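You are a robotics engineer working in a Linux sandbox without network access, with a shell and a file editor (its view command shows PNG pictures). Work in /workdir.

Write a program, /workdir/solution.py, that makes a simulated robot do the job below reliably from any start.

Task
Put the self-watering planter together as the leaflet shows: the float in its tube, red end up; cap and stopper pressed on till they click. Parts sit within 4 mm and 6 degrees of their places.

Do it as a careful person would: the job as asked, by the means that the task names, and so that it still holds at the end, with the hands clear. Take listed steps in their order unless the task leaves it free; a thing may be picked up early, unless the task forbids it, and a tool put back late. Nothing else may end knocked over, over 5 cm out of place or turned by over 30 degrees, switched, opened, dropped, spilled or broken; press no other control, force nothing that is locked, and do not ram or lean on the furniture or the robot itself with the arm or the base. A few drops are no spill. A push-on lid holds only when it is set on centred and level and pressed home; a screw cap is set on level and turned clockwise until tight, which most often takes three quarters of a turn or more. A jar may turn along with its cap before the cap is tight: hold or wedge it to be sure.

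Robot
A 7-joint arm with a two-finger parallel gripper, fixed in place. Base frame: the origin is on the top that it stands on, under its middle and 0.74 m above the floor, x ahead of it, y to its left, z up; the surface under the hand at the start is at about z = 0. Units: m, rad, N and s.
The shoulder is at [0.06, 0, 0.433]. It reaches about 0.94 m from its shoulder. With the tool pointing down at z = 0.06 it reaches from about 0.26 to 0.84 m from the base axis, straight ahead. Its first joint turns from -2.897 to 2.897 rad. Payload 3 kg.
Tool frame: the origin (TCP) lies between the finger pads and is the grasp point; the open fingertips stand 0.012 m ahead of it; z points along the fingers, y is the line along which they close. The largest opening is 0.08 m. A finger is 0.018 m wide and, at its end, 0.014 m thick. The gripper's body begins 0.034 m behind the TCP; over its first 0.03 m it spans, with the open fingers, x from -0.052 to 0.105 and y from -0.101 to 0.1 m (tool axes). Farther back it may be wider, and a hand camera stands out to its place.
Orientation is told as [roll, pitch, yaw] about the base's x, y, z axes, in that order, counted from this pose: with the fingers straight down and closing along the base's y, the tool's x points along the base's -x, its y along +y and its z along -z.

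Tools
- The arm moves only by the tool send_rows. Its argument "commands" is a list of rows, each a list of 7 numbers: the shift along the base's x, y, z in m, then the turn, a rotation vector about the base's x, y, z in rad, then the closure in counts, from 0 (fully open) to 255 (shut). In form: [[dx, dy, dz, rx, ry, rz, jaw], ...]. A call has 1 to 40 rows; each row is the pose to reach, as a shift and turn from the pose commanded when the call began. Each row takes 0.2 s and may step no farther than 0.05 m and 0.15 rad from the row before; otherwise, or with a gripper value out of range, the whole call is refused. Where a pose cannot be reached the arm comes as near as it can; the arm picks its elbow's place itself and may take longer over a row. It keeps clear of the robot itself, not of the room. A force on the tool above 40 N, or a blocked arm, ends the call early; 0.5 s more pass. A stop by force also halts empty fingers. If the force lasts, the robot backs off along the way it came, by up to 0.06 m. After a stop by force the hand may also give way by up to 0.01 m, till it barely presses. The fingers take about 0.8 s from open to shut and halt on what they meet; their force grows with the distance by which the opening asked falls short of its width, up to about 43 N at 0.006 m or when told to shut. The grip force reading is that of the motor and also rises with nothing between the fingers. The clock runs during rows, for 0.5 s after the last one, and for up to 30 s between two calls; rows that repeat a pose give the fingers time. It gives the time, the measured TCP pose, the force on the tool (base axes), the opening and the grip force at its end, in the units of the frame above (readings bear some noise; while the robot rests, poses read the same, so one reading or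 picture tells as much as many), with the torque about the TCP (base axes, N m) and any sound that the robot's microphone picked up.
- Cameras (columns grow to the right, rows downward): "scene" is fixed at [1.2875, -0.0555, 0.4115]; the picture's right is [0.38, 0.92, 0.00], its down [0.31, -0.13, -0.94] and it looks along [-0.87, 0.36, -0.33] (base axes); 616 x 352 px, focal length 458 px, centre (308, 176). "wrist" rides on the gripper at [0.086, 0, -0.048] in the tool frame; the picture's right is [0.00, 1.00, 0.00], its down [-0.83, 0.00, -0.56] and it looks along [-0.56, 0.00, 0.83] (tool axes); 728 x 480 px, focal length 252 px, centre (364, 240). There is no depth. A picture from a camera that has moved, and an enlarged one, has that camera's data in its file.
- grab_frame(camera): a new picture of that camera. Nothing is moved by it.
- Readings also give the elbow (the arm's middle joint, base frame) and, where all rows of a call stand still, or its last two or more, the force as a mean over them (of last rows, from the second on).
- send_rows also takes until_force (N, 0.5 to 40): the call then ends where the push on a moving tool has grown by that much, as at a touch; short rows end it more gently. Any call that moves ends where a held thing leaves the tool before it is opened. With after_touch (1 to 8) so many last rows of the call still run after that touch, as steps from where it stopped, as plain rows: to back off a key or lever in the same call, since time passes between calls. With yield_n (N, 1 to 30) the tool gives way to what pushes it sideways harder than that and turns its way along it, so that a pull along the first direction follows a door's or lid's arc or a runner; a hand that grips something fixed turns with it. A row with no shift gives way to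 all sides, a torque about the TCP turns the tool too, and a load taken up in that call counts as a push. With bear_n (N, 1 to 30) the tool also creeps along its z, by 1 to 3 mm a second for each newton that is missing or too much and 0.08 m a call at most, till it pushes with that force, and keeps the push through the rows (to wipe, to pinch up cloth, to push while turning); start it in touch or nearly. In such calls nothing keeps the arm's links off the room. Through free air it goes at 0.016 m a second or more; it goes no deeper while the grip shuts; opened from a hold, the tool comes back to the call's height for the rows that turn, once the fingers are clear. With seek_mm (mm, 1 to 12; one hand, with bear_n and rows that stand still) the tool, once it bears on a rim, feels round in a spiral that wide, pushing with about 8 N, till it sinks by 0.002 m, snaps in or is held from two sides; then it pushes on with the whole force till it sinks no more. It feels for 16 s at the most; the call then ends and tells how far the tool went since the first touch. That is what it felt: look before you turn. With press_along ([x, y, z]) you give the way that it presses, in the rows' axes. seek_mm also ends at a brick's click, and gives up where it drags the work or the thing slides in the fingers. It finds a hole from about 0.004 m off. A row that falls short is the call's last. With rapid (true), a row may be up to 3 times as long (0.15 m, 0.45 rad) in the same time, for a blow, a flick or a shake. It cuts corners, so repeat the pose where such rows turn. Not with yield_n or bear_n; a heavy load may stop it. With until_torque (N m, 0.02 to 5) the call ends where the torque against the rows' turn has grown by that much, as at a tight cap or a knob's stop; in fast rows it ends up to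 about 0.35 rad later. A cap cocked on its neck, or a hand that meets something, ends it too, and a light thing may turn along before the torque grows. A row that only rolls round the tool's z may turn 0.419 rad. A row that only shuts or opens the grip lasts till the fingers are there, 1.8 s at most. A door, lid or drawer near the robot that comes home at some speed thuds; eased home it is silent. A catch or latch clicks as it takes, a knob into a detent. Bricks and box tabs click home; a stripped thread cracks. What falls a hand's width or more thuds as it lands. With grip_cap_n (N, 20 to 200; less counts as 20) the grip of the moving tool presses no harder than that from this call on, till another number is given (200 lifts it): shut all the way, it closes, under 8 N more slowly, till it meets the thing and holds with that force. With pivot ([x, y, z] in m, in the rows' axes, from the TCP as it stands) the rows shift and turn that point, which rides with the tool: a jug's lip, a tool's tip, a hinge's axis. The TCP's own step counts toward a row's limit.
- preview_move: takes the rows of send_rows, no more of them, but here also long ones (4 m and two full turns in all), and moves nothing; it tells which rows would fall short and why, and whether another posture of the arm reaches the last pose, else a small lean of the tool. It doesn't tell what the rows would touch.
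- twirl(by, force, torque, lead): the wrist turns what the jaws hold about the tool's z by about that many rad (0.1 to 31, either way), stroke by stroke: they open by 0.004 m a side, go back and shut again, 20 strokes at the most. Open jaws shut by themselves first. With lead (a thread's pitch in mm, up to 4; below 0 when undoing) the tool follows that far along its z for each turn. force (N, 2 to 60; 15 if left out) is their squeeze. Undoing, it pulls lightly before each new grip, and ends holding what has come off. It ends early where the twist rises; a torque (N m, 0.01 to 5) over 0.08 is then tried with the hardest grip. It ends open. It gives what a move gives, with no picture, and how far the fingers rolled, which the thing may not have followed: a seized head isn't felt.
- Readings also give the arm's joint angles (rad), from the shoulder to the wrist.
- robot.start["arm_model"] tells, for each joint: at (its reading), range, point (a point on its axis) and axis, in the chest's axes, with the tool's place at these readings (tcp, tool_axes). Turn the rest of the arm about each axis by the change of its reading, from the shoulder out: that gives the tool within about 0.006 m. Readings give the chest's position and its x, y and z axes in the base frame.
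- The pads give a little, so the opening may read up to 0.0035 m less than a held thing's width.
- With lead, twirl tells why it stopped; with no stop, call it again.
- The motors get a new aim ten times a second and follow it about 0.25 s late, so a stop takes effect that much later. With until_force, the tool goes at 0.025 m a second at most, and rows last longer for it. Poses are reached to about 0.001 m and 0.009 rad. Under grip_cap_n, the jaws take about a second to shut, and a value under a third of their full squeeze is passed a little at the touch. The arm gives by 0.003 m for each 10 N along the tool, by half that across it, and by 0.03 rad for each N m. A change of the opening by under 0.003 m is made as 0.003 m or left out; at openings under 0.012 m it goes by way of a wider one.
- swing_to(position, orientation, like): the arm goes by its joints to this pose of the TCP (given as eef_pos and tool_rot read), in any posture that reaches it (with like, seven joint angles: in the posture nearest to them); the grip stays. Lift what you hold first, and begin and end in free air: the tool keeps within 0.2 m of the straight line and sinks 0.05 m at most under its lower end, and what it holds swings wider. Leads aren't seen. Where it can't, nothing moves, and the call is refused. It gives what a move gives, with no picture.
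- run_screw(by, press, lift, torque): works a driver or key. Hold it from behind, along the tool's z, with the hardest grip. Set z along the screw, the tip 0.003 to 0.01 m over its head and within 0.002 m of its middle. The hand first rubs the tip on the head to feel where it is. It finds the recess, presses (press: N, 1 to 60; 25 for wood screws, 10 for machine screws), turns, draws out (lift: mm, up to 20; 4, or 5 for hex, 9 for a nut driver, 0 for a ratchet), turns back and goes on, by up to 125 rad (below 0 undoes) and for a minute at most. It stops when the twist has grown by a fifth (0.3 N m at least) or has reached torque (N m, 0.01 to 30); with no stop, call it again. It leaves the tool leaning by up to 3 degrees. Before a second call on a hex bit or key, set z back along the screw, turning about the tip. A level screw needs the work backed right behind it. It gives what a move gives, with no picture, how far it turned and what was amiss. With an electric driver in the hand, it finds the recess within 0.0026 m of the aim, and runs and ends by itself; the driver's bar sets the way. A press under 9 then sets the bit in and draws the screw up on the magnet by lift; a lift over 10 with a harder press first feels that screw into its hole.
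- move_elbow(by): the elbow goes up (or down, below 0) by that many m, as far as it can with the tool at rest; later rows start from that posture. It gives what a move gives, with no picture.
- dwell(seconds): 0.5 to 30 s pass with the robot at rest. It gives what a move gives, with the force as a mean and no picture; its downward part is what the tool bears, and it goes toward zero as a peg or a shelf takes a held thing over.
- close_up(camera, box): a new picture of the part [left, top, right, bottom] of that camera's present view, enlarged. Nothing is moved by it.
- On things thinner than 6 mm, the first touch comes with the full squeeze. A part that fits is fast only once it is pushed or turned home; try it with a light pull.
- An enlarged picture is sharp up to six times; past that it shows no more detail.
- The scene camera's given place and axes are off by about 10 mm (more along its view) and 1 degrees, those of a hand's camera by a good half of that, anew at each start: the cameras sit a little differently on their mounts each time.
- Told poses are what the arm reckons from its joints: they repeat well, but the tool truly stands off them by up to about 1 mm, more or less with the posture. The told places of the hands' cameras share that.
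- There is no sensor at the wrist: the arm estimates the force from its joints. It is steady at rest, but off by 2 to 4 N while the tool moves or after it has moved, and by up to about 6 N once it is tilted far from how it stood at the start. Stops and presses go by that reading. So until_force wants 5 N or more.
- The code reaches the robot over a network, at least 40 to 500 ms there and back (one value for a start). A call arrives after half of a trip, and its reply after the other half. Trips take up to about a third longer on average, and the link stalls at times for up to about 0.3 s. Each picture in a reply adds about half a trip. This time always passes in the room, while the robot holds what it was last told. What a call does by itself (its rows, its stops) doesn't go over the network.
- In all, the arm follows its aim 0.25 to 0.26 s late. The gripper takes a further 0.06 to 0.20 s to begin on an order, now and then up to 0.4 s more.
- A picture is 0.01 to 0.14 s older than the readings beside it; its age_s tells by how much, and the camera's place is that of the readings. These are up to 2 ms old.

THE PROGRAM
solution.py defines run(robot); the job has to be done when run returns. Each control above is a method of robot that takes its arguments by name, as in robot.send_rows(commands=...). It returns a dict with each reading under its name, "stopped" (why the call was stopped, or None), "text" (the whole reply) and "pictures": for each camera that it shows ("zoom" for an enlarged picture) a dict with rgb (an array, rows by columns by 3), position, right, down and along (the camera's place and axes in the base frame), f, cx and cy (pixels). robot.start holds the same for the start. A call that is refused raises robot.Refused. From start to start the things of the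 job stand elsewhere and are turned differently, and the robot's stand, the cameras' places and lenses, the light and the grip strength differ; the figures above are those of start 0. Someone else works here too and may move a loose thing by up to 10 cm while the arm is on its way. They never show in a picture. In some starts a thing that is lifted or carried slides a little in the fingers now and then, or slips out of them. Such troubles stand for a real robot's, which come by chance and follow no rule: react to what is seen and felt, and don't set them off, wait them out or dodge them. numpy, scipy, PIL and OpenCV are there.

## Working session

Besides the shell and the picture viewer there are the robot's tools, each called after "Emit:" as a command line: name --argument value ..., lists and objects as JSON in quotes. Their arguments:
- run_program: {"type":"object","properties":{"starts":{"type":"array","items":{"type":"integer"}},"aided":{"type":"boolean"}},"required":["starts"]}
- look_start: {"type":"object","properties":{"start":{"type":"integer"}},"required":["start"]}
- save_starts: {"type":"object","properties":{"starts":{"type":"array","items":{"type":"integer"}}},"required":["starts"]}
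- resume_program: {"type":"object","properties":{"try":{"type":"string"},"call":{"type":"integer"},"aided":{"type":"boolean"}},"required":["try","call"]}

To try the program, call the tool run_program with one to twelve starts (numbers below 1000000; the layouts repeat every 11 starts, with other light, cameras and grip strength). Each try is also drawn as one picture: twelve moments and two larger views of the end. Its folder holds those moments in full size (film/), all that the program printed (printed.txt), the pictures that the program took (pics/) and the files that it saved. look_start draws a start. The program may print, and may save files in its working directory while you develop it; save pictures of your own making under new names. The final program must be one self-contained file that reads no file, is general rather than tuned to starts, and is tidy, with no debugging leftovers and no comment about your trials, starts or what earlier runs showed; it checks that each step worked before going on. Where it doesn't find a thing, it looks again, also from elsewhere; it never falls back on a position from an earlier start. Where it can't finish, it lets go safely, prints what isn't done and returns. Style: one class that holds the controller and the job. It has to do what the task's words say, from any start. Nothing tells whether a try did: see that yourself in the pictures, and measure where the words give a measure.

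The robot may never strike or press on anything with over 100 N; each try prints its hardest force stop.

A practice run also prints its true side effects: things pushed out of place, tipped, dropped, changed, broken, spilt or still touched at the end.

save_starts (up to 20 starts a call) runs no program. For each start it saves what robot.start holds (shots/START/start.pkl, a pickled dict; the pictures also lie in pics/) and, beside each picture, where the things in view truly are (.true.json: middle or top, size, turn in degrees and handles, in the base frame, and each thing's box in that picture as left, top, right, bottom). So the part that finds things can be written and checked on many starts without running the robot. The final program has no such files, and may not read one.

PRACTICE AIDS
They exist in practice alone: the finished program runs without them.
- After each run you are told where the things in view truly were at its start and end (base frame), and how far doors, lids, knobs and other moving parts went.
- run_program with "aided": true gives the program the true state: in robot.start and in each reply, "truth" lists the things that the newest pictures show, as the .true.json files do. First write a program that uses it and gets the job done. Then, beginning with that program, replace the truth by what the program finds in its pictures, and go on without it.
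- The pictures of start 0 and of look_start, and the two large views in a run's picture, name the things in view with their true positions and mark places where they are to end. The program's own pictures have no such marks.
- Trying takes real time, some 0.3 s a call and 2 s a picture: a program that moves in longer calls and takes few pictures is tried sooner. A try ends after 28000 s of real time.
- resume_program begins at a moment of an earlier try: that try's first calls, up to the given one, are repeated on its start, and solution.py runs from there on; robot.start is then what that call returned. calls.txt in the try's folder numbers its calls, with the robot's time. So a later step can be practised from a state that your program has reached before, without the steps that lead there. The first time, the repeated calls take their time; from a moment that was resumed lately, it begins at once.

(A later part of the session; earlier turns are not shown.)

```bash
cd /workdir; cat src/a_geometry.py src/b_parts.py
```

```text
"""Assembles the self-watering planter in the order of its leaflet.

The wrist camera finds every part by fitting its outline; grasps and paths are
chosen against a model of the hand and of what stands around. Every step is
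checked, and repeated from a new look where it did not work.
"""
import contextlib
import copy
import heapq
import itertools
from types import SimpleNamespace

import cv2
import numpy as np
from scipy.spatial import cKDTree
from scipy.spatial.transform import Rotation

UP = np.array([0.0, 0.0, 1.0])
CUBE = np.array(list(itertools.product((-1, 1), repeat=3)))


# ---------------------------------------------------------------- geometry

def turn(rotvec):
    return Rotation.from_rotvec(rotvec).as_matrix()


def frame(position=(0, 0, 0), axes=None):
    out = np.eye(4)
    out[:3, 3] = position
    if axes is not None:
        out[:3, :3] = axes
    return out


def upright(x, y, z, yaw=0.0):
    return frame((x, y, z), turn(yaw * UP))


def apply(place, points):
    return np.asarray(points) @ place[:3, :3].T + place[:3, 3]


def local(place, points):
    return (np.asarray(points) - place[:3, 3]) @ place[:3, :3]


def heading(place):
    return np.arctan2(place[1, 0], place[0, 0])


def tilt(place):
    return np.arccos(np.clip(place[2, 2], -1, 1))


def wrap(angle, period=2 * np.pi):
    return (angle + period / 2) % period - period / 2


def norm(vectors):
    return np.linalg.norm(vectors, axis=-1)


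def unit(vectors):
    return vectors / (norm(vectors)[..., None] + 1e-12)


def ramp(value, start, end):
    return np.clip((value - start) / (end - start), 0, 1)


def ring(radius, z, x=0.0, count=36):
    angle = np.arange(count) * 2 * np.pi / count
    return np.stack([x + radius * np.cos(angle), radius * np.sin(angle), np.full(count, z)], 1)


def lathe(*profile):
    return np.vstack([ring(radius, z) for radius, z in profile])


def rounded_rectangle(length, width, radius, z):
    points = ring(radius, z, count=24) @ turn(UP * np.pi / 24).T
    points[:, :2] += np.sign(points[:, :2]) * [length / 2 - radius, width / 2 - radius]
    return points


def box(x, y, z):
    """A box from its three ranges, as [middle, half size]."""
    ranges = np.array([x, y, z], float)
    return np.stack([ranges.mean(1), np.ptp(ranges, axis=1) / 2])


def corners(boxes):
    return (boxes[:, None, 0] + CUBE * boxes[:, None, 1]).reshape(-1, 3)


def box_skin(block, step=0.005):
    """Points on the faces of a box."""
    lines = [np.linspace(-half, half, int(2 * half / step) + 2) for half in block[1]]
    points = np.stack(np.meshgrid(*lines), -1).reshape(-1, 3)
    return block[0] + points[(abs(points) > block[1] - 1e-9).any(1)]


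def balls(points, radius):
    return np.c_[points, np.full(len(points), radius)]


def round_skin(*profile, step=0.005):
    """Points on the surface that a profile of (radius, z) sweeps."""
    rings = []
    for a, b in itertools.pairwise(np.array(profile, float)):
        for radius, z in np.linspace(a, b, int(norm(b - a) / step) + 2):
            rings.append(ring(radius, z, count=int(2 * np.pi * radius / step) + 1))
    return np.vstack(rings)


def best_first(starts, judge, budget):
    """Paths over a lattice, each as the states of its cells, in the order of the rank of their ends.

    judge(cell, path so far) gives (rank, state), or None where the cell is barred.
    """
    queue, seen, cells, path = [], set(), starts, []
    while len(seen) < budget:
        for cell in set(cells) - seen:
            seen.add(cell)
            verdict = judge(np.array(cell), path)
            if verdict:
                heapq.heappush(queue, (verdict[0] + 0.002 * len(path), cell, [*path, verdict[1]]))
        if not queue:
            return
        _, cell, path = heapq.heappop(queue)
        yield path
        cells = [tuple(cell + side * step) for side in (-1, 1) for step in np.eye(len(cell), dtype=int)]


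# ---------------------------------------------------------------- the robot
# A pose of the hand is (x, y, z, yaw, lean, roll). Its yaw is not wrapped, so it also tells how far the wrist is wound.
# A lean above 0 raises the camera's side of the hand.

SHOULDER = np.array([0.06, 0.0, 0.433])
UPPER_ARM, FOREARM, LINK_RADIUS, WRIST_RADIUS = 0.327, 0.393, 0.07, 0.09
WRIST_WIND = (-2.077, 3.648)
SHELF_FRONT, SHELF_LEVEL, WALL = 0.1, 0.58, 0.36
FINGERS_DOWN = np.diag([-1.0, 1.0, -1.0])
MOUNTING_PLATE = box((-0.2, 0.148), (-0.135, 0.2145), (0.066, 0.1))
POLE = box((-0.19, -0.14), (0.147, 0.197), (0.1, 0.7))
ROBOT_SKIN = np.vstack([box_skin(MOUNTING_PLATE, 0.008),
                        round_skin((0.045, 0.1), (0.045, 0.112), (0.025, 0.112), (0.025, 0.7), step=0.012) + POLE[0] * [1, 1, 0],
                        round_skin((0.13, 0), (0.13, 0.066), step=0.01),
                        round_skin((0.1, 0.1), (0.1, 0.35), (0.13, 0.38), (0.13, 0.55), step=0.02) + SHOULDER * [1, 1, 0]])


def tool_frame(pose):
    return frame(pose[:3], Rotation.from_euler('ZYX', pose[3:]).as_matrix() @ FINGERS_DOWN)


def azimuth(point):
    return np.arctan2(point[1] - SHOULDER[1], point[0] - SHOULDER[0])


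def pose_of(tool, yaw=None):
    """The pose of a tool frame, with the yaw nearest to the given one, or else to the middle of the wrist's range."""
    pose = np.r_[tool[:3, 3], Rotation.from_matrix(tool[:3, :3] @ FINGERS_DOWN).as_euler('ZYX')]
    yaw = azimuth(apply(tool, -0.207 * UP)) + np.mean(WRIST_WIND) if yaw is None else yaw
    pose[3] = yaw + wrap(pose[3] - yaw)
    return pose


def shifted(pose, shift):
    return pose + np.r_[shift, 0, 0, 0]


def arm_joints(pose):
    """Where the flange, the wrist and the elbow stand for a pose, with the elbow up."""
    tool = tool_frame(pose)
    flange = apply(tool, -0.207 * UP)
    outward = (flange - SHOULDER) * [1, 1, 0]
    across = outward - (outward @ tool[:3, 2]) * tool[:3, 2]
    wrist = flange - 0.088 * across / norm(across)
    span = norm(wrist - SHOULDER)
    bend = np.arccos(np.clip((span ** 2 + UPPER_ARM ** 2 - FOREARM ** 2) / (2 * span * UPPER_ARM), -1, 1))
    rise = np.arcsin((wrist - SHOULDER)[2] / span) + bend
    return flange, wrist, SHOULDER + UPPER_ARM * (np.cos(rise) * outward / norm(outward) + np.sin(rise) * UP)


def strain(pose, row):
    """A rough measure of how awkward a pose is for the arm: 0 at ease, above 1 out of bounds.

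    row is the frame of the line of work, with y away from the robot: the wall behind it may carry shelves.
    """
    flange, wrist, elbow = arm_joints(pose)
    stretch, wind = norm(wrist - SHOULDER), pose[3] - azimuth(flange)
    past_pole = abs(azimuth(wrist) - 0.1 * np.sign(azimuth(wrist)))
    links = local(row, np.vstack([flange, np.linspace(wrist, elbow, 5)])) + LINK_RADIUS
    shelved = np.maximum(np.minimum(links[:, 1] - SHELF_FRONT, links[:, 2] - SHELF_LEVEL), links[:, 1] - WALL).max()
    return max(0, (stretch - 0.66) / 0.054, (0.27 - stretch) / 0.06, (past_pole - 1.75) / 0.35, 1 + shelved / 0.02,
               (WRIST_WIND[0] + 0.5 - wind) / 0.55, (wind - WRIST_WIND[1] + 0.5) / 0.55)


def finger_boxes(gap):
    """Both fingers, from the tips back, and last the palm."""
    half = gap / 2
    sections = [(0.009, 0.0, 0.015, -0.0095, 0.012), (0.0105, 0.002, 0.020, -0.021, -0.0095),
                (0.0105, 0.005, 0.026, -0.034, -0.021)]
    fingers = [box((-x, x), sorted((side * (half + inner), side * (half + outer))), (back, front))
               for x, inner, outer, back, front in sections for side in (-1, 1)]
    return np.array([*fingers, box((-0.021, 0.021), (-0.102, 0.102), (-0.05, -0.034))])


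def hand_bodies(gap, camera):
    """The hand as (frame, boxes) in the tool's frame."""
    housing = [box((-0.026, 0.026), (-0.102, 0.102), (-0.07, -0.05)),
               box((-0.032, 0.032), (-0.102, 0.102), (-0.105, -0.07)),
               box((-0.053, -0.02), (-0.017, 0.017), (-0.085, -0.043)),
               box((-0.045, 0.045), (-0.088, 0.045), (-0.15, -0.105)),
               box((-0.06, 0.06), (-0.06, 0.06), (-0.27, -0.15))]
    return [(np.eye(4), np.vstack([finger_boxes(gap), housing])),
            (camera, np.array([box((-0.017, 0.017), (-0.017, 0.017), (-0.03, 0.002))])),
            (frame((0.06, 0, -0.08), turn([0, -0.58, 0])), np.array([box((-0.04, 0.04), (-0.012, 0.012), (-0.01, 0.01))]))]


def distance(place, boxes, obstacles, enough=0.02):
    """The least distance of boxes at a place from obstacles (x, y, z, radius); below 0 where they overlap."""
    points, ends = local(place, obstacles[:, :3]), corners(boxes)
    near = ((points > ends.min(0) - 2 * enough) & (points < ends.max(0) + 2 * enough)).all(1)
    beyond = abs(points[near, None] - boxes[:, 0]) - boxes[:, 1]
    apart = norm(np.maximum(beyond, 0)) + np.minimum(beyond.max(-1), 0)
    return (apart - obstacles[near, 3:]).min(initial=enough)


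def clearance(pose, bodies, obstacles, enough=0.02, floor=True):
    """The least distance of bodies that ride on the tool from obstacles and from the table."""
    tool = tool_frame(pose)
    return min(min(distance(tool @ place, boxes, obstacles, enough),
                   apply(tool @ place, corners(boxes))[:, 2].min() if floor else enough) for place, boxes in bodies)


def spread(poses, step, angle):
    """The poses along straight legs through the given ones, the first left out."""
    out = []
    for a, b in itertools.pairwise(poses):
        count = np.ceil(max(norm(b[:3] - a[:3]) / step, abs(b[3:] - a[3:]).sum() / angle, 1))
        out.extend(np.linspace(a, b, int(count) + 1)[1:])
    return out


def sweep(start, goal):
    """Poses that lead from one pose to another round the robot's column."""
    ends = np.array([[azimuth(pose), norm((pose - np.r_[SHOULDER, 0, 0, 0])[:2]), *pose[2:]] for pose in (start, goal)])
    count = int(max(abs(ends[1] - ends[0]) / [0.3, 9, 9, 0.9, 9, 9])) + 2
    return [np.r_[SHOULDER[:2] + radius * np.array([np.cos(angle), np.sin(angle)]), rest]
            for angle, radius, *rest in np.linspace(*ends, count)]


def eased(pose, straighten):
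    """A pose like this one at an easy distance from the robot, where the hand can turn freely."""
    outward = pose[:2] - SHOULDER[:2]
    radius = np.clip(norm(outward), 0.36, 0.6)
    return np.r_[SHOULDER[:2] + outward * radius / norm(outward), pose[2:4], pose[4:] * (not straighten)]


# Each gives the poses between the two ends of a way.
DETOURS = (lambda start, goal: sweep(start, goal)[1:-1],
           lambda start, goal: [],
           lambda start, goal: sweep(eased(start, False), eased(goal, False)),
           lambda start, goal: sweep(eased(start, True), eased(goal, True)))


# ---------------------------------------------------------------- the parts
# A part's own frame has its origin under the middle of its foot.

BASKET_HOLES = (0.056, -0.056)
GAUGE_HOLE = 0.108
RACK = box((-0.113, -0.01), (-0.065, -0.025), (0.009, 0.035))
TUBE_SOCKET = np.array([-0.09, -0.045, 0.009])


def shape(name, solids, holes=(), symmetry=0.0, sunk=False):
    """How a part looks: convex solids with their colours, and the rims of holes through the first of them.

    symmetry is the turn about z after which it looks the same (0: round); walls hide the near edges of a sunk one.
    """
    points = np.vstack([solid for solid, _ in solids])
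    return SimpleNamespace(name=name, solids=solids, holes=holes, symmetry=symmetry, sunk=sunk, colour=solids[0][1],
                           core=(solids[0][0].min(0) + solids[0][0].max(0)) / 2, size=np.ptp(solids[0][0], axis=0), middle=points[:, 2].max() / 2 * UP)


def part(looks, skin, seated=None, sure=0.7, stances=(), low_level=None):
    """A part: how it looks, loose and seated, points on its skin, and the support that makes a find of it sure.

    stances are the hand's (cost, lean, level of the fingertips over the foot) in taking it.
    At low_level it can be taken as well when it lies.
    """
    low, high = skin.min(0), skin.max(0)
    shares = [(1, 1, 1)] if looks.symmetry else [(1, 0.38, 1), (0.75, 0.75, 1), (0.38, 1, 1)]
    bounds = np.array([[low + high, (high - low) * share] for share in shares]) / 2
    return SimpleNamespace(**vars(looks), skin=skin, bounds=bounds, seated=seated or looks, sure=sure,
                           stances=stances, low_level=low_level)


def gentle(level):
    leans = (0.0, -0.12, 0.12, -0.22, 0.22, -0.32, 0.32, -0.42, 0.42, 0.55, -0.5, 0.68)
    return [(0.15 * rank, lean, level) for rank, lean in enumerate(leans)]


def make_parts():
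    walls = box_skin(box((-0.135, 0.135), (-0.05, 0.05), (0.02, 0.07)), 0.004)
    walls = np.vstack([walls[(abs(walls[:, :2]) > [0.134, 0.049]).any(1)], walls * [0.963, 0.9, 1]])
    walls = walls[(abs(walls[:, :2]) > [0.129, 0.044]).any(1) & (walls[:, 2] > 0.03)]
    trough = part(shape('trough', [(np.vstack([rounded_rectangle(0.264, 0.097, 0.011, 0.001),
                                               rounded_rectangle(0.2698, 0.098, 0.011, 0.0685),
                                               rounded_rectangle(0.267, 0.095, 0.01, 0.07)]), 'teal')],
                        symmetry=np.pi), walls, sure=0.6)

    board_top = box_skin(box((-0.135, 0.135), (-0.08, 0.08), (0.009, 0.009)), 0.008)
    board = part(shape('board', [(np.vstack([rounded_rectangle(0.27, 0.16, 0.001, z) for z in (0, 0.009)]), 'wood')],
                       symmetry=np.pi),
                 np.vstack([board_top, box_skin(RACK)]), sure=0.5)

    plate = [(np.vstack([rounded_rectangle(0.2553, 0.0853, 0.007, z) for z in (0, 0.005)]), 'clay'),
             (lathe((0.0152, 0.005), (0.0152, 0.024)), 'clay')]
    bores = list(zip((*BASKET_HOLES, GAUGE_HOLE), (0.025, 0.025, 0.0123)))
    holes = [(ring(radius, 0, x), ring(radius, 0.005, x)) for x, radius in bores]
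    top = box_skin(box((-0.128, 0.128), (-0.043, 0.043), (0.005, 0.005)))
    for x, radius in bores:
        top = top[norm(top[:, :2] - [x, 0]) > radius]
    deck = part(shape('deck', plate, holes, 2 * np.pi),
                np.vstack([top, round_skin((0.0152, 0.005), (0.0152, 0.024), (0.011, 0.024))]),
                shape('deck', plate, holes, 2 * np.pi, sunk=True), sure=0.72, stances=gentle(0.0075))

    head = (lathe((0.0143, 0.009), (0.0153, 0.01), (0.0153, 0.0228), (0.0141, 0.024)), 'blue')
    stopper = part(shape('stopper', [head, (lathe((0.0096, 0), (0.0096, 0.009)), 'blue')]),
                   round_skin((0.0096, 0), (0.0153, 0.009), (0.0153, 0.024), (0, 0.024)), shape('stopper', [head]),
                   sure=0.7, stances=gentle(0.0105))

    collar = lathe((0.0155, 0.0535), (0.0155, 0.0585))
    tube = part(shape('tube', [(lathe((0.009, 0), (0.01125, 0.0025), (0.01125, 0.104)), 'glass'), (collar, 'grey')]),
                np.vstack([round_skin((0.01125, 0), (0.01125, 0.104)), ring(0.0155, 0.056)]),
                shape('tube', [(collar, 'smoke'), (lathe((0.01125, 0.0585), (0.01125, 0.104)), 'clear')]),
                sure=0.66, stances=gentle(0.079), low_level=0.012)

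    knob = (lathe((0.005, 0.0685), (0.006, 0.0695), (0.006, 0.086), (0.0045, 0.088)), 'red')
    float_ = part(shape('float', [knob, (lathe((0.002, 0.036), (0.002, 0.0685)), 'red'),
                                  (lathe((0.007, 0), (0.007, 0.035)), 'clear')]),
                  round_skin((0.007, 0), (0.007, 0.036), (0.002, 0.038), (0.002, 0.066), (0.006, 0.0685),
                             (0.006, 0.088), (0, 0.088)),
                  shape('float', [(knob[0], 'pink')]), sure=0.5, stances=gentle(0.072),
                  low_level=0.006)

    cap = part(shape('cap', [(lathe((0.015, 0), (0.015, 0.013), (0.014, 0.014)), 'green')]),
               round_skin((0.015, 0), (0.015, 0.014), (0, 0.014)), sure=0.7, stances=gentle(0.003))

    rim = (lathe((0.029, 0.035), (0.029, 0.046)), 'black')
    basket = part(shape('basket', [rim, (lathe((0.0188, 0), (0.0223, 0.035)), 'black')]),
                  round_skin((0.0188, 0), (0.0223, 0.035), (0.029, 0.035), (0.029, 0.046), (0.021, 0.046)),
                  shape('basket', [rim]), sure=0.72, stances=gentle(0.038), low_level=0.01)

    leaves = [(np.reshape(rim_mm, (-1, 3)) / 1000, 'green') for rim_mm in (
        (-0.5, 0, 79, 5.5, 1, 81.5, 11.5, 5.5, 87, 11.5, 11.5, 91, 7.5, 20, 93.5,
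         0, 33, 94.5, -5, 23, 94, -10.5, 12.5, 93, -11, 5.5, 87.5, -6.5, 1.5, 83),
        (0, -1.5, 79, -7, -2.5, 81.5, -11, -8, 85.5, -10.5, -14.5, 89, -5.5, -23.5, 90,
         0, -33.5, 91, 5.5, -24, 90, 10, -16.5, 89, 12, -9, 85.5, 9, -3.5, 80.5))]
    leaf = np.vstack([ring(share, 0, count=20) * [0.013, 0.018, 0] + [0, 0.018, 0] for share in (1, 0.5)])
    leaf[:, 2] = np.interp(leaf[:, 1], (0, 0.006, 0.0125, 0.036), (0.077, 0.0855, 0.09, 0.093))
    crown = ((0.0186, 0.042), (0.0182, 0.051), (0.0165, 0.053))
    seedling = part(shape('seedling', [(lathe((0.0134, 0), (0.0144, 0.001), *crown), 'soil')] + leaves, symmetry=np.pi),
                    np.vstack([round_skin((0.0144, 0), *crown, (0.002, 0.053), (0.002, 0.078)), leaf, leaf * [1, -1, 1]]),
                    shape('seedling', [(lathe(*crown), 'soil')] + leaves, symmetry=np.pi),
                    sure=0.55,
                    stances=((0, 0.8, 0.041), (0.15, 0.87, 0.041), (0.3, 0.73, 0.041), (1, 0.66, 0.043), (9, 0.0, 0.0485)),
                    low_level=0.015)
    return trough, board, deck, stopper, tube, float_, cap, basket, seedling


TROUGH, BOARD, DECK, STOPPER, TUBE, FLOAT, CAP, BASKET, SEEDLING = make_parts()
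CAP_MOUTH = shape('mouth', [(ring(0.0113, 0), 'grey')])
PAD_CORNER = np.array([0.009, 0.049, 0.01])
OPEN_PADS = shape('pads', [((PAD_CORNER - [[0, 0, 0], [0, 0.007, 0], [0, 0.007, 0.015], [0, 0, 0.015]]) * [1, side, 1],
                            'rubber') for side in (-1, 1)])


def turned_like(place, model):
    """An oblong part's place, turned end for end if it then lies more like the model."""
    return place @ upright(0, 0, 0, np.pi * (place[:3, 0] @ model[:3, 0] < 0))


def motion(kind, before, after):
    """The least motion that takes a part from one place to another, as far as its looks tell."""
    flips = (0, np.pi) if kind.symmetry == np.pi else (0,)
    return max((after @ upright(0, 0, 0, flip) @ np.linalg.inv(before) for flip in flips), key=np.trace)


def grounded(kind, axes):
    """A part on the ground, turned so, with its middle over the origin."""
    return frame(np.r_[-(axes @ kind.skin.mean(0))[:2], -(kind.skin @ axes[2]).min()], axes)


def laid(kind, angle):
    return grounded(kind, turn([0, angle, 0]))


def on_side(kind, side=1):
    return min((laid(kind, side * angle) for angle in np.arange(1.2, 1.9, 0.02)),
               key=lambda place: apply(place, kind.skin.mean(0))[2])


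def standing(looks):
    """The ways in which a part may stand, as far as its first solid tells them apart."""
    oblong = looks.size[0] > 1.2 * looks.size[1]
    return [upright(0, 0, 0, yaw) for yaw in (np.arange(24) * np.pi / 24 if oblong else [0])]


def fallen(kind):
    """The other ways in which a part may come to lie, by their kind: on its side and upside down."""
    if kind is DECK:
        return []
    side = on_side(kind)
    sides = [[upright(0, 0, 0, yaw) @ side for yaw in half + np.arange(12) * np.pi / 12] for half in (0, np.pi)]
    return sides + [[laid(kind, np.pi)]] * (kind in (STOPPER, BASKET))


def girth(kind, level):
    """How wide a part is for pads whose tips are at that level over its foot."""
    return 2 * norm(kind.skin[abs(kind.skin[:, 2] - level - 0.009) < 0.009, :2]).max()


def canonical(kind, place):
    """The same place of a round part, turned about its own axis so that its x points up as far as it can."""
    return place if kind.symmetry else place @ upright(0, 0, 0, np.arctan2(place[2, 1], place[2, 0]))


def grips_across(kind, place):
    """(cost, tool frame, the part's frame, width) of the ways to take a part by its sides."""
    spins, stances = [(0, spin) for spin in np.arange(48) * np.pi / 24], kind.stances
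    erect = not (kind.symmetry or 0.3 < tilt(place) < 2.8)
    if tilt(place) > 0.3:
        levels = enumerate(filter(None, (kind.stances[0][2], kind.low_level)))
        stances = [(0.6 * abs(lean) + rank, lean, level) for rank, level in levels for lean in np.arange(-3.1, 3.15, 0.1)]
        if tilt(place) < 2.8:
            spins = [(5 * abs(roll), np.arctan2(place[2, 1], place[2, 0]) + side + roll)
                     for side in (0, np.pi) for roll in (0, 0.3, -0.3)]
    for (cost, lean, level), (extra, spin) in itertools.product(stances, spins):
        height = level + max(0.012 * np.cos(lean) + 0.009 * abs(np.sin(lean)), 0.006)
        spun = place @ upright(0, 0, 0, spin)
        tool = spun @ tool_frame(np.array([0.003 * (kind is SEEDLING) * np.sin(lean), 0, height, 0, lean, 0]))
        yield cost + extra, tool, spun if erect else canonical(kind, place), girth(kind, level)


def grips_along(kind, place):
    """The same for taking a short part that lies on its side by its ends."""
    radius, length = kind.skin.max(0)[[0, 2]]
    spun = canonical(kind, place)
    for side, lean in itertools.product((1, -1), np.arange(-0.3, 0.8, 0.15)) if length < 0.05 else ():
        above = frame((radius / 2, 0, length / 2), np.array([[0, 0, 1], [-side, 0, 0], [0, -side, 0]]))
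        yield 3 + abs(lean), spun @ above @ tool_frame(np.array([0, 0, 0, 0, lean, 0])), spun, length


def grips(kind, place, ground):
    """The ways to have a part between the pads. A lying one may be met askew: the closing pads then square it."""
    lying = 1.1 < tilt(place) < 2.0
    for cost, tool, held, width in [*grips_across(kind, place), *(grips_along(kind, place) if lying else ())]:
        rise = max(0, ground + 0.002 - apply(tool, corners(finger_boxes(width + 0.009)[:2]))[:, 2].min())
        if tool[2, 2] > -0.6 or rise > abs(tool[2, :3]) @ [0.009, 0, 0.012] - 0.003:
            continue
        tool[:3, 3] += rise * (UP - tool[2, 1] * tool[:3, 1]) / (1 - tool[2, 1] ** 2)
        for skew in (0, 0.2, -0.2, 0.4, -0.4) if lying and (abs(tool[2, 1]) < 0.1 or cost >= 3) else (0,):
            pose = pose_of(frame(tool[:3, 3], turn(skew * UP) @ tool[:3, :3]))
            yield SimpleNamespace(cost=cost + 15 * skew ** 2, pose=pose, grasp=np.linalg.inv(tool) @ held, width=width,
                                  span=width / np.cos(skew) + 0.021 * abs(np.tan(skew)))


def shoving(skin, way, ground, *angles):
    """The pose in which the shut hand, turned by these angles, stands on the ground just behind a thing to push it that way."""
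    tips = apply(tool_frame(np.r_[0, 0, 0, angles]), corners(finger_boxes(0)[:4]))
    middle, tips = skin.mean(0), tips - [0, 0, tips[:, 2].min() - ground - 0.0025]
    tips = tips[tips[:, 2] < max(skin[:, 2].max(), ground + 0.015)]
    foot = tips[tips[:, 2] < ground + 0.012].mean(0) * [1, 1, 0]
    back = ((tips - foot) @ way).max() - ((skin - middle) @ way).min() + 0.006
    lowest = apply(tool_frame(np.r_[0, 0, 0, angles]), corners(finger_boxes(0)[:2]))[:, 2].min()
    return np.r_[(middle - foot - back * way)[:2], ground + 0.0025 - lowest, angles]


FINGERTIPS = np.vstack([np.linspace(*edge, 40) for block in finger_boxes(0.08)[:2]
                        for edge in itertools.combinations(corners(block[None]), 2) if np.equal(*edge).sum() == 2])


def hooked(x, y, *angles):
    """The pose in which the open hand, turned by these angles, dips its lower fingertip into a hole of the lying deck."""
    points = apply(tool_frame(np.r_[0, 0, 0, angles]), FINGERTIPS)
    low = points[:, 2].min()
    dipped = points[points[:, 2] < low + 0.004, :2]
    return np.r_[[x, y] - (dipped.min(0) + dipped.max(0)) / 2, 0.0012 - low, angles]


def climbs(pose, way):
    """Whether the dipped fingertip leads that way with an edge so shallow that it would climb out of the hole."""
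    points = apply(tool_frame(pose), FINGERTIPS)
    upper, lower = ((points[points[:, 2] < level] @ way).max() for level in (0.005, 0.003))
    return upper - lower > 0.002


def towed(place, hole, to):
    """Where the lying deck trails to when its hole at that x is dragged a short way, to a point."""
    shift = np.r_[to - apply(place, [hole, 0, 0])[:2], 0]
    swing = hole * (place[:3, 1] @ shift) / (0.07 ** 2 + hole ** 2)
    return frame(shift) @ place @ upright(hole, 0, 0, swing) @ frame((-hole, 0, 0))
```

```bash
cd /workdir; sed -n 1,480p src/d_job.py
```

```text
# ---------------------------------------------------------------- the job

POSE_SCALE = np.array([1, 1, 1, 0.15, 0.15, 0.15])
LEAST_RELEASE_COST = 1.0
FEELING_SPOTS = np.vstack([np.zeros(3), ring(0.0017, 0, count=6), ring(0.0033, 0, count=12)])


def thing(number, kind):
    """place is where it was last known to be; carrier is what it is built into."""
    return SimpleNamespace(number=number, part=kind, place=None, carrier=None, missing=True)


def seat(kind, carrier, offset, depth=0.0, drop=(0, 0), clicks=False, rest=np.eye(4)):
    """Where a part goes in its carrier's frame, how deep it goes in, and from how far above it may be let go.

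    Without a carrier it is a place on the table, where the part is to lie as rest tells.
    """
    return SimpleNamespace(part=kind, carrier=carrier, offset=frame(offset), depth=depth, drop=drop, clicks=clicks,
                           rest=rest)


def seat_place(target, spin=0.0):
    place = target.offset @ upright(0, 0, 0, spin) @ target.rest
    return target.carrier.place @ place if target.carrier else place


def askew(place, target):
    """How far a part at a place is turned in its seat."""
    symmetry = target.carrier and target.part.symmetry
    return wrap(heading(place) - heading(seat_place(target)), symmetry) if symmetry else 0.0


class PlanterAssembler:
    def __init__(self, robot):
        self.robot = robot
        self.reading = robot.start
        self.pose = self.measured_pose(None)
        self.home = dict(position=list(robot.start['eef_pos']), orientation=list(robot.start['tool_rot']),
                         like=list(robot.start['joint angles']))
        self.jaw = 0.0
        self.clicked = False
        picture = robot.start['pictures']['wrist']
        self.gains = colour_cast(picture['rgb'])
        self.mount = np.eye(4)
        self.camera = np.linalg.inv(tool_frame(self.pose)) @ make_view(picture, 1, self.mount).told
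        self.things = [thing(*entry) for entry in enumerate((TROUGH, DECK, STOPPER, CAP, FLOAT, BOARD, TUBE,
                                                             BASKET, BASKET, SEEDLING, SEEDLING))]
        self.trough, self.deck, self.stopper, self.cap, self.float, self.board, self.tube = self.things[:7]
        self.clutter = np.zeros((0, 3))
        self.row = np.eye(4)
        self.bumps = []
        self.lowest = 0.0
        self.held = None
        self.grasp = None
        self.width = None

    # ------------------------------------------------------------ moving

    def measured_pose(self, yaw):
        return pose_of(tool_frame(np.r_[self.reading['eef_pos'], self.reading['tool_rot'][::-1]]), yaw)

    def rows_to(self, poses):
        start, rows, before = tool_frame(self.pose), [], np.zeros(3)
        for tool in map(tool_frame, poses):
            rotvec = Rotation.from_matrix(tool[:3, :3] @ start[:3, :3].T).as_rotvec()
            laps = [rotvec * (1 + lap * 2 * np.pi / (norm(rotvec) + 1e-9)) for lap in (0, -1, 1)]
            before = min(laps, key=lambda option: norm(option - before))
            rows.append([float(value) for value in (*(tool[:3, 3] - start[:3, 3]), *before, self.jaw)])
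        return rows

    def send(self, poses, **options):
        """One call of rows; True where the hand got to the last pose, with its load if it had one."""
        self.reading = self.robot.send_rows(commands=self.rows_to(poses), **options)
        self.clicked |= any(sound in str(self.reading.get('heard')) for sound in ('snap', 'click'))
        self.pose = self.measured_pose(self.pose[3])
        arrived = not self.reading['stopped'] and norm((self.pose - poses[-1]) * POSE_SCALE) < 0.008
        if self.held and self.reading['finger_gap'] < 0.5 * self.width:
            self.held.place, self.held.missing, self.held = self.load_place(), True, None
            return False
        return arrived

    def move(self, poses, step=0.04, **options):
        """Goes through the poses, halting briefly at corners; False where it was stopped."""
        legs = [self.pose, *poses]
        rows = []
        for index, (a, b) in enumerate(itertools.pairwise(legs)):
            rows += spread([a, b], step, 0.12)
            ahead = (legs[index + 2] - b)[:3] if index + 2 < len(legs) else (a - b)[:3]
            if ahead @ (b - a)[:3] < 0.7 * norm(ahead) * norm((b - a)[:3]):
                rows.append(b)
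        while rows:
            count = min(40, int((np.cumsum(abs(np.diff([self.pose, *rows], axis=0))[:, 3:].sum(1)) < 2.8).sum()))
            if not self.send(rows[:count], **options):
                return False
            rows = rows[count:]
        return True

    def follow(self, route):
        """Takes a route through free air; where the arm meets something, it backs off and shuns that place."""
        path, load = spread([self.pose, *route], 0.01, 0.05), self.held
        if self.move(route, 0.02 if load else 0.045):
            return True
        if self.reading['stopped'] and self.held is load:
            index = int(np.argmin(norm((path - self.pose) * POSE_SCALE)))
            self.bumps.append(path[min(index + 2, len(path) - 1)])
            self.move([path[max(index - 6, 0)]], 0.02)
        return False

    def unwind(self):
        """Where the wrist has rolled over, which bars most ways, swings the arm back to how it began, in the free air there."""
        if abs(self.reading['joint angles'][4]) < 1.6 or self.held:
            return
        angle = azimuth(self.home['position']) - azimuth(self.pose)
        point = SHOULDER + turn(angle * UP) @ (self.pose[:3] - SHOULDER)
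        goals = (np.r_[point[:2], max(point[2], z), self.pose[3] + angle, self.pose[4:]] for z in (0.26, 0.2, 0.15))
        route = next(filter(None, map(self.route_to, goals)), None)
        if route and self.follow(route):
            with contextlib.suppress(self.robot.Refused):
                self.reading = self.robot.swing_to(**self.home)
            self.pose = self.measured_pose(None)

    def creep(self, pose, step, force):
        """Goes toward a pose till it touches something; a stop counts only once a second start gets no farther."""
        load = self.held
        for attempt in range(4):
            before = self.pose
            if self.move([before, pose], step, until_force=force) or self.held is not load:
                return
            if attempt and norm((self.pose - before)[:3]) < 0.002 or norm((self.pose - pose)[:3]) < 0.005:
                return

    def grip(self, opening):
        self.jaw = float(255 * (1 - min(opening, 0.08) / 0.08))
        self.send([self.pose])

    def in_reach(self, poses):
        try:
            return not self.robot.preview_move(commands=self.rows_to(poses)).get('would fall short')
        except self.robot.Refused:
            return False

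    def load_place(self):
        return tool_frame(self.pose) @ self.grasp

    # ------------------------------------------------------------ planning

    def strain(self, pose):
        """As strain, but out of bounds too where the wrist would touch something, or where the arm has met something."""
        wrist = balls([arm_joints(pose)[1]], WRIST_RADIUS)
        barred = norm(self.clutter - wrist[:, :3]).min(initial=wrist[0, 2]) < WRIST_RADIUS
        if wrist[0, 2] < 0.14 + WRIST_RADIUS:
            barred |= any(distance(item.place, item.part.bounds, wrist, 0.06) < 0 for item in self.things
                          if not item.missing and item is not self.held)
        return strain(pose, self.row) + 2 * (barred or any(norm((pose - bump) * POSE_SCALE) < 0.04 for bump in self.bumps))

    def obstacles(self, without=(), near=None):
        points = np.vstack([ROBOT_SKIN] + [apply(item.place, item.part.skin) for item in self.things
                                           if not item.missing and item not in (*without, self.held)])
        points = np.vstack([balls(points, 0.0), balls(self.clutter, 0.015)])
        return points if near is None else points[norm(points[:, :3] - near[:3]) < 0.33]

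    def bodies(self, opening, load=None):
        """load: (part, its frame in the tool's) of what the hand carries."""
        return hand_bodies(opening, self.camera) + ([(load[1], load[0].bounds)] if load else [])

    def ground(self, point):
        """The level of what lies under a point."""
        tops = [(self.board, 0.009)] + [(self.deck, 0.063)] * bool(self.deck.carrier)
        return max([0.0] + [level for item, level in tops if not item.missing
                            and (abs(local(item.place, point[:3])) < item.part.bounds[0, 1])[:2].all()])

    def routes(self, start, goal, opening, load=None, without=()):
        """Ways between two poses, up, round and down, that keep clear of everything."""
        obstacles, hand, loaded = self.obstacles(without), self.bodies(opening), self.bodies(opening, load)
        least, bound = max(goal[2], self.lowest), max(1, self.strain(start) + 0.1)
        base = max(start[2], least)
        above, below = np.arange(base, max(base, 0.4) + 0.01, 0.015 if load else 0.03), np.arange(least, base - 0.03, 0.03)
        ceiling = next((z for z in np.arange(start[2], 0.5, 0.02)
                        if self.strain(np.r_[start[:2], z + 0.02, start[3:]]) >= bound), np.inf)
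        for heights, detour in itertools.product((above, below), DETOURS):
            for height in heights:
                ends = [np.r_[pose[:2], height, pose[3:]] for pose in (start, goal)]
                middle = detour(*ends)
                ends[0][2] = min(height, ceiling)
                level = [ends[0], *middle, ends[1]]
                legs = (([ends[0], *level], loaded, 0.012), ([start, ends[0]], loaded if height < base else hand, -0.001),
                        ([ends[1], goal], loaded, -0.001))
                if all(self.strain(pose) < bound and clearance(pose, bodies, obstacles) > room
                       for leg, bodies, room in legs for pose in spread(leg, 0.02, 0.15)):
                    yield [*level, goal]
                    break

    def route_to(self, goal, then=(), first=()):
        """A way to a pose, by those in first, after which the arm can also follow the poses in then; or None."""
        load = self.held and (self.held.part, self.grasp)
        routes = ([*first, *route] for route in self.routes([self.pose, *first][-1], goal, self.reading['finger_gap'], load))
        return next((route for route in routes if self.in_reach([*route, *then])), None)

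    def low_way(self, goal):
        """Poses that take the load toward a goal at its present level, so that it would not fall far."""
        obstacles, bodies, ways = self.obstacles(), self.bodies(self.width, (self.held.part, self.grasp)), [[self.pose]]

        def free(pose):
            return self.strain(pose) < 0.8 and clearance(pose, bodies, obstacles) > 0.012

        for aside, angles in itertools.product((0, 0.05, 0.1, 0.15), (goal[3:], self.pose[3:])):
            ways.append([self.pose])
            for corner in (self.pose, np.r_[goal[:2], self.pose[2], angles]):
                leg = [ways[-1][-1], shifted(corner, -aside * self.row[:3, 1])]
                ways[-1].append([leg[0], *itertools.takewhile(free, spread(leg, 0.02, 0.15))][-1])
        return min(ways, key=lambda way: norm((way[-1] - goal) * [1, 1, 0, 0.04, 0.04, 0.04]))[1:]

    def approaches(self, pose, bodies, obstacles, floor=True):
        """(clearance, direction) of the better of two ways to leave a pose: straight up, or back along the fingers."""
        least = clearance(pose, bodies, obstacles, 0.012, floor)
        if least < 0.001:
            return least, UP
        ways = []
        for way in (UP, -tool_frame(pose)[:3, 2]):
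            ways.append((min(least, *(clearance(shifted(pose, way * back), bodies, obstacles, 0.012)
                                      for back in (0.012, 0.026, 0.04, 0.055, 0.07))), way))
            if ways[-1][0] > least - 0.001:
                break
        return max(ways, key=lambda entry: entry[0])

    def holds(self, item):
        """The ways to take a thing, each with a cost."""
        kind, found = item.part, []
        obstacles, others = (self.obstacles(without, item.place[:3, 3]) for without in ([], [item]))
        for hold in grips(kind, item.place, self.ground(apply(item.place, kind.middle))):
            effort = self.strain(hold.pose)
            for spare in (0.018, 0.009) if effort < 1 else ():
                opening = min(hold.span + spare, 0.08)
                room, way = self.approaches(hold.pose, self.bodies(opening), obstacles)
                if room > 0.001:
                    room = clearance(hold.pose, self.bodies(opening), others, 0.012)
                    cost = (hold.cost + 3 * effort ** 2 + 30 * (0.018 - spare) + 0.012 / (room + 0.001)
                            + 0.1 * abs(hold.pose[3] - self.pose[3]))
                    found.append(SimpleNamespace(**{**vars(hold), 'cost': cost}, opening=opening, way=way, release=None,
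                                                 hover=shifted(hold.pose, 0.055 * way)))
                    if room > 0.008:
                        break
        return found

    def releases(self, item, grasp, width, target, yaw):
        """The ways to put a thing that is held so into its seat, the cheapest first; yaw is the hand's before."""
        kind, found = item.part, []
        obstacles = self.obstacles([item], seat_place(target)[:3, 3])
        drops = np.linspace(*target.drop, min(int(np.ptp(target.drop) / 0.003), 6) + 1)
        for spin in np.arange(48) * np.pi / 24 if kind is not DECK or not target.carrier else [0]:
            place = seat_place(target, spin)
            home = pose_of(place @ np.linalg.inv(grasp))
            if abs(home[4:]).max() > 1.2 or self.strain(home) > 1:
                continue
            if not target.carrier and distance(place, kind.bounds, obstacles) < 0.012:
                continue
            for drop, spare in itertools.product(drops, (0.018, 0.007) if kind is SEEDLING else (0.007,)):
                pose, bodies = shifted(home, drop * UP), self.bodies(width + spare)
                room = clearance(pose, bodies, obstacles, 0.012)
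                if room > 0.0015:
                    own = [balls(apply(tool_frame(at) @ grasp, kind.skin), -0.001) for at in (pose, home)]
                    free, way = self.approaches(pose, bodies, np.vstack([obstacles, *own]))
                    if free > 0.001:
                        cost = (3 * self.strain(pose) ** 2 + 0.012 / (room + 0.001) + 100 * (drop - drops[0])
                                + 0.25 * abs(pose[3] - yaw) + 2 * (abs(askew(place, target)) > 0.1))
                        found.append(SimpleNamespace(pose=pose, way=way, spin=spin, drop=drop, opening=width + spare,
                                                     hover=shifted(home, (target.depth + 0.025) * UP), cost=cost))
                        break
        return sorted(found, key=lambda release: release.cost)

    def way_out(self, item, hold):
        """Poses that lift a grasped thing, out from under the robot's plate if need be; or None."""
        pose = hold.pose
        if item.part is not DECK:
            return [shifted(pose, 0.04 * UP)]
        obstacles, loaded = self.obstacles([item], pose), self.bodies(hold.width, (item.part, hold.grasp))
        raised = shifted(pose, 0.014 * UP)
        if norm(self.trough.place[:2, 3] - pose[:2]) < 0.1:
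            return [shifted(pose, 0.05 * UP)]
        for reach, swing, angle in itertools.product(np.arange(0, 0.13, 0.015), (0, -0.4, 0.4), np.arange(12) * np.pi / 6):
            out = raised + [reach * np.cos(angle), reach * np.sin(angle), 0, swing, 0, 0]
            lift = [raised, out, shifted(out, 0.085 * UP)]
            if all(self.strain(step) < 1 and clearance(step, loaded, obstacles) > room
                   for leg, room in ((lift[1:], 0.008), (lift[:2], 0.001)) for step in spread(leg, 0.015, 0.1)):
                return lift
        return None

    def plan(self, item, target, holds):
        """The cheapest hold with which the arm can take a thing to its seat, with the way there; or None."""
        holds, known, tries = [copy.copy(hold) for hold in holds], {}, 0
        while holds and tries < 30:
            hold = min(holds, key=lambda option: option.cost)
            if hold.release is None:
                key = tuple(hold.grasp[:3].round(3).flat)
                if key not in known:
                    known[key] = self.releases(item, hold.grasp, hold.width, target, hold.pose[3])
                if known[key]:
                    hold.release = known[key][0]
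                    hold.cost += hold.release.cost - LEAST_RELEASE_COST
                    continue
            else:
                tries, hold.target = tries + 1, target
                if self.complete(item, hold):
                    return hold
                for other in holds:
                    other.cost += 1.5 * (norm((other.pose - hold.pose)[3:5] * [1, 2]) < 0.3)
            holds = [other for other in holds if other is not hold]
        return None

    def complete(self, item, hold):
        """Finds the ways to a hold and from there to its release; False where the arm can't follow any."""
        hold.lift = self.way_out(item, hold)
        if hold.lift:
            onward = self.routes(hold.lift[-1], hold.release.hover, hold.width, (item.part, hold.grasp), [item])
            for hold.route, carry in zip(self.routes(self.pose, hold.hover, hold.opening), itertools.cycle(onward)):
                if self.in_reach([*hold.route, hold.pose, *hold.lift, *carry, hold.release.pose]):
                    return True
        return False

    def plan_tow(self, hole):
        """A way to drag the lying deck by a hole to a free place, where the hand has room to take its neck; or None."""
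        place, bodies, others = self.deck.place, self.bodies(0.08), self.obstacles([self.deck])
        goals = np.reshape([target.offset[:2, 3] for target in self.free_seats(self.deck)], (-1, 2))

        def judge(cell, path):
            where = apply(place, [hole, 0, 0])[:2] + 0.012 * cell[:2]
            pose = pose_of(tool_frame(hooked(*where, *0.12 * cell[2:])), path[-1].pose[3] if path else None)
            deck = towed(path[-1].deck if path else place, hole, where)
            if not 0.3 < abs(pose[5]) < 0.65 or self.strain(pose) > 0.9 or clearance(pose, bodies, others[:0]) < 0.001:
                return None
            if path and climbs(pose, unit(np.r_[where - path[-1].where, 0])):
                return None
            room = clearance(pose, bodies, others, floor=False) if path else self.approaches(pose, bodies, others, False)[0]
            if room < 0.007 or distance(deck, DECK.bounds, others) < -0.006:
                return None
            left = norm(goals - where).min(initial=9)
            return left - 2 * room, SimpleNamespace(pose=pose, where=where, deck=deck, done=left < 0.04)

        starts = list(itertools.product([0], [0], range(52), range(-3, 4), (-5, -4, -3, 3, 4, 5)))
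        paths = (path for path in best_first(starts, judge, 15000) if path[-1].done and len(path) > 2)
        for path in itertools.islice(paths, 20):
            pose, *drag = (step.pose for step in path)
            (_, way), (room, back) = (self.approaches(at, bodies, others, False) for at in (pose, drag[-1]))
            route = room > 0.007 and self.route_to(shifted(pose, 0.055 * way), [pose, *drag[::5], drag[-1]])
            if route:
                return SimpleNamespace(pose=pose, hover=route[-1], route=route, lift=drag, way=back, opening=0.08,
                                       target=None, spot=[hole, 0, 0], trail=[step.deck for step in path])
        return None

    def plan_shove(self, item):
        """A way to push a lying thing into the open with the shut fingers, along its axis if it can be; or None."""
        skin, bodies = apply(item.place, item.part.skin), self.bodies(0)
        everything, others = (self.obstacles(without, item.place[:3, 3]) for without in ([], [item]))
        floor = self.ground(skin.mean(0))
        walls = others[others[:, 2] > floor + 0.005]
        around, tight = cKDTree(walls[:, :2]), min(distance(item.place, item.part.bounds, walls), 0) - 0.004
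        ways = []
        for angle in np.arctan2(item.place[1, 2], item.place[0, 2]) + np.arange(12) * np.pi / 6:
            way, best = turn(angle * UP)[:, 0], (0, 0)
            for reach in np.arange(0.01, 0.13, 0.01):
                if distance(frame(reach * way) @ item.place, item.part.bounds, walls) < tight:
                    break
                room = np.quantile(around.query((skin + reach * way)[:, :2])[0], 0.8)
                far = max(0, norm((skin.mean(0) + reach * way - SHOULDER)[:2]) - 0.62)
                best = max(best, (0.3 + min(room, 0.09) - 0.1 * reach - far, reach))
            if best[1] > 0.015:
                ways.append((best[0] + 0.05 * abs(way @ item.place[:3, 2]) ** 4, best[1] + 0.006, way))
        for _, reach, way in sorted(ways, key=lambda entry: -entry[0]):
            options = []
            for angles in itertools.product(np.arange(24) * np.pi / 12, (0, 0.3, -0.3, 0.6), (0, 0.3, -0.3)):
                pose = pose_of(tool_frame(shoving(skin, way, floor, *angles)))
                path = spread([pose, shifted(pose, reach * way)], 0.02, 1)
                if max(self.strain(pose), self.strain(path[-1])) < 1:
                    room, back = self.approaches(pose, bodies, everything)
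                    if room > 0.001 and all(clearance(step, bodies, others, 0.012) > 0.001 for step in path):
                        options.append((self.strain(pose) + abs(pose[4:]).sum() + 0.005 / room, pose, path[-1], back))
            for _, pose, end, back in sorted(options, key=lambda option: option[0])[:10]:
                room, out = self.approaches(end, bodies, others)
                route = room > 0.001 and self.route_to(shifted(pose, 0.055 * back), [pose, end])
                if route:
                    return SimpleNamespace(pose=pose, hover=route[-1], route=route, lift=[end], way=out, opening=0,
                                           target=None, spot=item.part.middle,
                                           trail=[item.place, frame((reach - 0.006) * way) @ item.place])
        return None

    def plans(self, item, target):
        """Holds for a thing: to take it to its seat, if one is given, else to bring it to where it can be taken better."""
        holds, asides = self.holds(item), [] if item.carrier else self.free_seats(item)
        if tilt(item.place) > 0.5:
            yield from (self.plan(item, aside, holds) for aside in asides if tilt(aside.rest) < 0.1)
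        direct = target and self.plan(item, target, holds)
        if item is self.deck and item.place[2, 3] < 0.003 and not (direct and direct.cost < 7):
            yield from map(self.plan_tow, (GAUGE_HOLE, BASKET_HOLES[1]))
        yield direct
        yield from (self.plan(item, aside, holds) for aside in asides if tilt(item.place) < 0.5 or tilt(aside.rest) > 0.1)

    def hindrances(self, item):
        """The loose things that are in the way of a thing's grips, first those that bar the most."""
        loose = [other for other in self.things if other.part.stances and not other.carrier and not other.missing]
        fixed = self.obstacles(loose, item.place[:3, 3])
        holds = [(hold.pose, self.bodies(hold.span + 0.009))
                 for hold in grips(item.part, item.place, self.ground(apply(item.place, item.part.middle)))]
        holds = [hold for hold in holds if self.strain(hold[0]) < 1 and self.approaches(*hold, fixed)[0] > 0.001]
        counts = [sum(self.approaches(*hold, balls(apply(other.place, other.part.skin), 0.0))[0] < 0.002 for hold in holds)
                  if other is not item and norm(other.place[:3, 3] - item.place[:3, 3]) < 0.2 else 0 for other in loose]
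        return [loose[index] for index in np.argsort(counts)[::-1] if counts[index]]

    def free_seats(self, item):
        """Places on the bare table before the row to put a thing down: nearer to upright if it can be, else as it lay."""
        around = cKDTree(self.obstacles([item])[:, :2])
        middle = local(self.row, self.trough.place[:3, 3])[0]
        points = [apply(self.row, [middle + along, -0.19, 0]) for along in np.arange(-0.3, 0.5, 0.025)]
        points = sorted((point for point in points if around.query(point[:2])[0] > 0.085),
                        key=lambda point: abs(norm((point - SHOULDER)[:2]) - 0.47))
        points = points[:1] + [point for point in points if norm(point - points[0]) > 0.07][:1]
        rests = [np.eye(4)]
        if tilt(item.place) > 2.3:
            rests = [on_side(item.part, side) for side in (1, -1)] + [laid(item.part, angle) for angle in (1.9, -1.9)]
        if tilt(item.place) > 0.3:
            rests.append(grounded(item.part, canonical(item.part, item.place)[:3, :3]))
        return [seat(item.part, None, point, 0.01, (0, 0.009), rest=rest) for rest in rests for point in points]

    # ------------------------------------------------------------ looking

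    def look(self, around=None):
        """A picture of the wrist camera, enlarged to the given points if there are any."""
        tool = tool_frame(self.pose)
        if around is None:
            picture = self.robot.grab_frame(camera='wrist')['pictures']['wrist']
        else:
            whole = self.robot.start['pictures']['wrist']
            size = np.array(whole['rgb'].shape[1::-1])
            pixels = project(SimpleNamespace(eye=tool @ self.camera @ self.mount, f=whole['f'], centre=size / 2), around)
            low, high = np.clip(pixels.min(0) - 25, 0, size - 120), np.clip(pixels.max(0) + 25, 120, size)
            picture = self.robot.close_up(camera='wrist', box=[int(edge) for edge in (*low, *high)])['pictures']['zoom']
        view = make_view(picture, self.gains, self.mount)
        view.tool = tool
        covers = [(tool, finger_boxes(self.reading['finger_gap'])), (np.eye(4), [MOUNTING_PLATE, POLE])]
        return screened(view, covers + [(self.board.place, [RACK])] * (not self.board.missing))

    def hover_over(self, point, range_, yaw=None, lean=0.4):
        """Brings the camera to look at a point from about that far; that lean of the hand looks straight down."""
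        self.unwind()
        sight = self.camera[:3, :3] @ np.array([0, -0.2, 0.98])
        obstacles, options = self.obstacles(), []
        bodies = self.bodies(0.08, self.held and (self.held.part, self.grasp))
        for angles in itertools.product(np.arange(24) * np.pi / 12, (0.4, 0.2, 0.0, -0.2, -0.4, 0.6)):
            tool = tool_frame(np.array([0, 0, 0, *angles, 0]))
            tool[:3, 3] = point[:3] - apply(tool, self.camera[:3, 3] + range_ * sight)
            tool[2, 3] = max(tool[2, 3], self.lowest)
            pose = pose_of(tool)
            if self.strain(pose) < 0.8 and clearance(pose, bodies, obstacles, 0.04) > 0.03:
                turning = 0.25 * abs(pose[3] - self.pose[3]) if yaw is None else abs(wrap(pose[3] - yaw))
                options.append((2 * abs(pose[4] - lean) + self.strain(pose) + turning, pose))
        routes = (self.route_to(pose) for _, pose in sorted(options, key=lambda option: option[0])[:12])
        route = next(filter(None, routes), None)
        return route is not None and self.follow(route)

    def candidates(self, view, item, rests, near, radius):
        """(support, place) of what resembles a thing in a view and is no other thing, the best first."""
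        others = [other.place[:3, 3] for other in self.things
                  if other is not item and other.part is item.part and not other.missing]
        found = detect(view, item.part, rests, near, radius, self.ground if item.part.size[0] < 0.1 else lambda point: 0.0)
        return [(quality, place) for quality, place in found if all(norm(other - place[:3, 3]) > 0.025 for other in others)]

    def adopt(self, view, item, near, radius):
        """Searches a view for a standing thing that isn't where it was, or hasn't been seen yet."""
        kind = item.part
        for quality, place in self.candidates(view, item, standing(kind), near, radius)[:1]:
            if quality > kind.sure:
                item.place = settled(view, kind, place, self.ground(place[:3, 3]) if kind.size[0] < 0.1 else 0.0)
                item.missing = False
                return True
        return False

    def confirm(self, view, item, slack=0.0):
        """The place near its last one, or slack farther, at which a view shows a loose thing; or None."""
        give = (0.005, 0.005, 0, 0, 0, 0.1 if item.part.symmetry or tilt(item.place) > 0.5 else 0)
```

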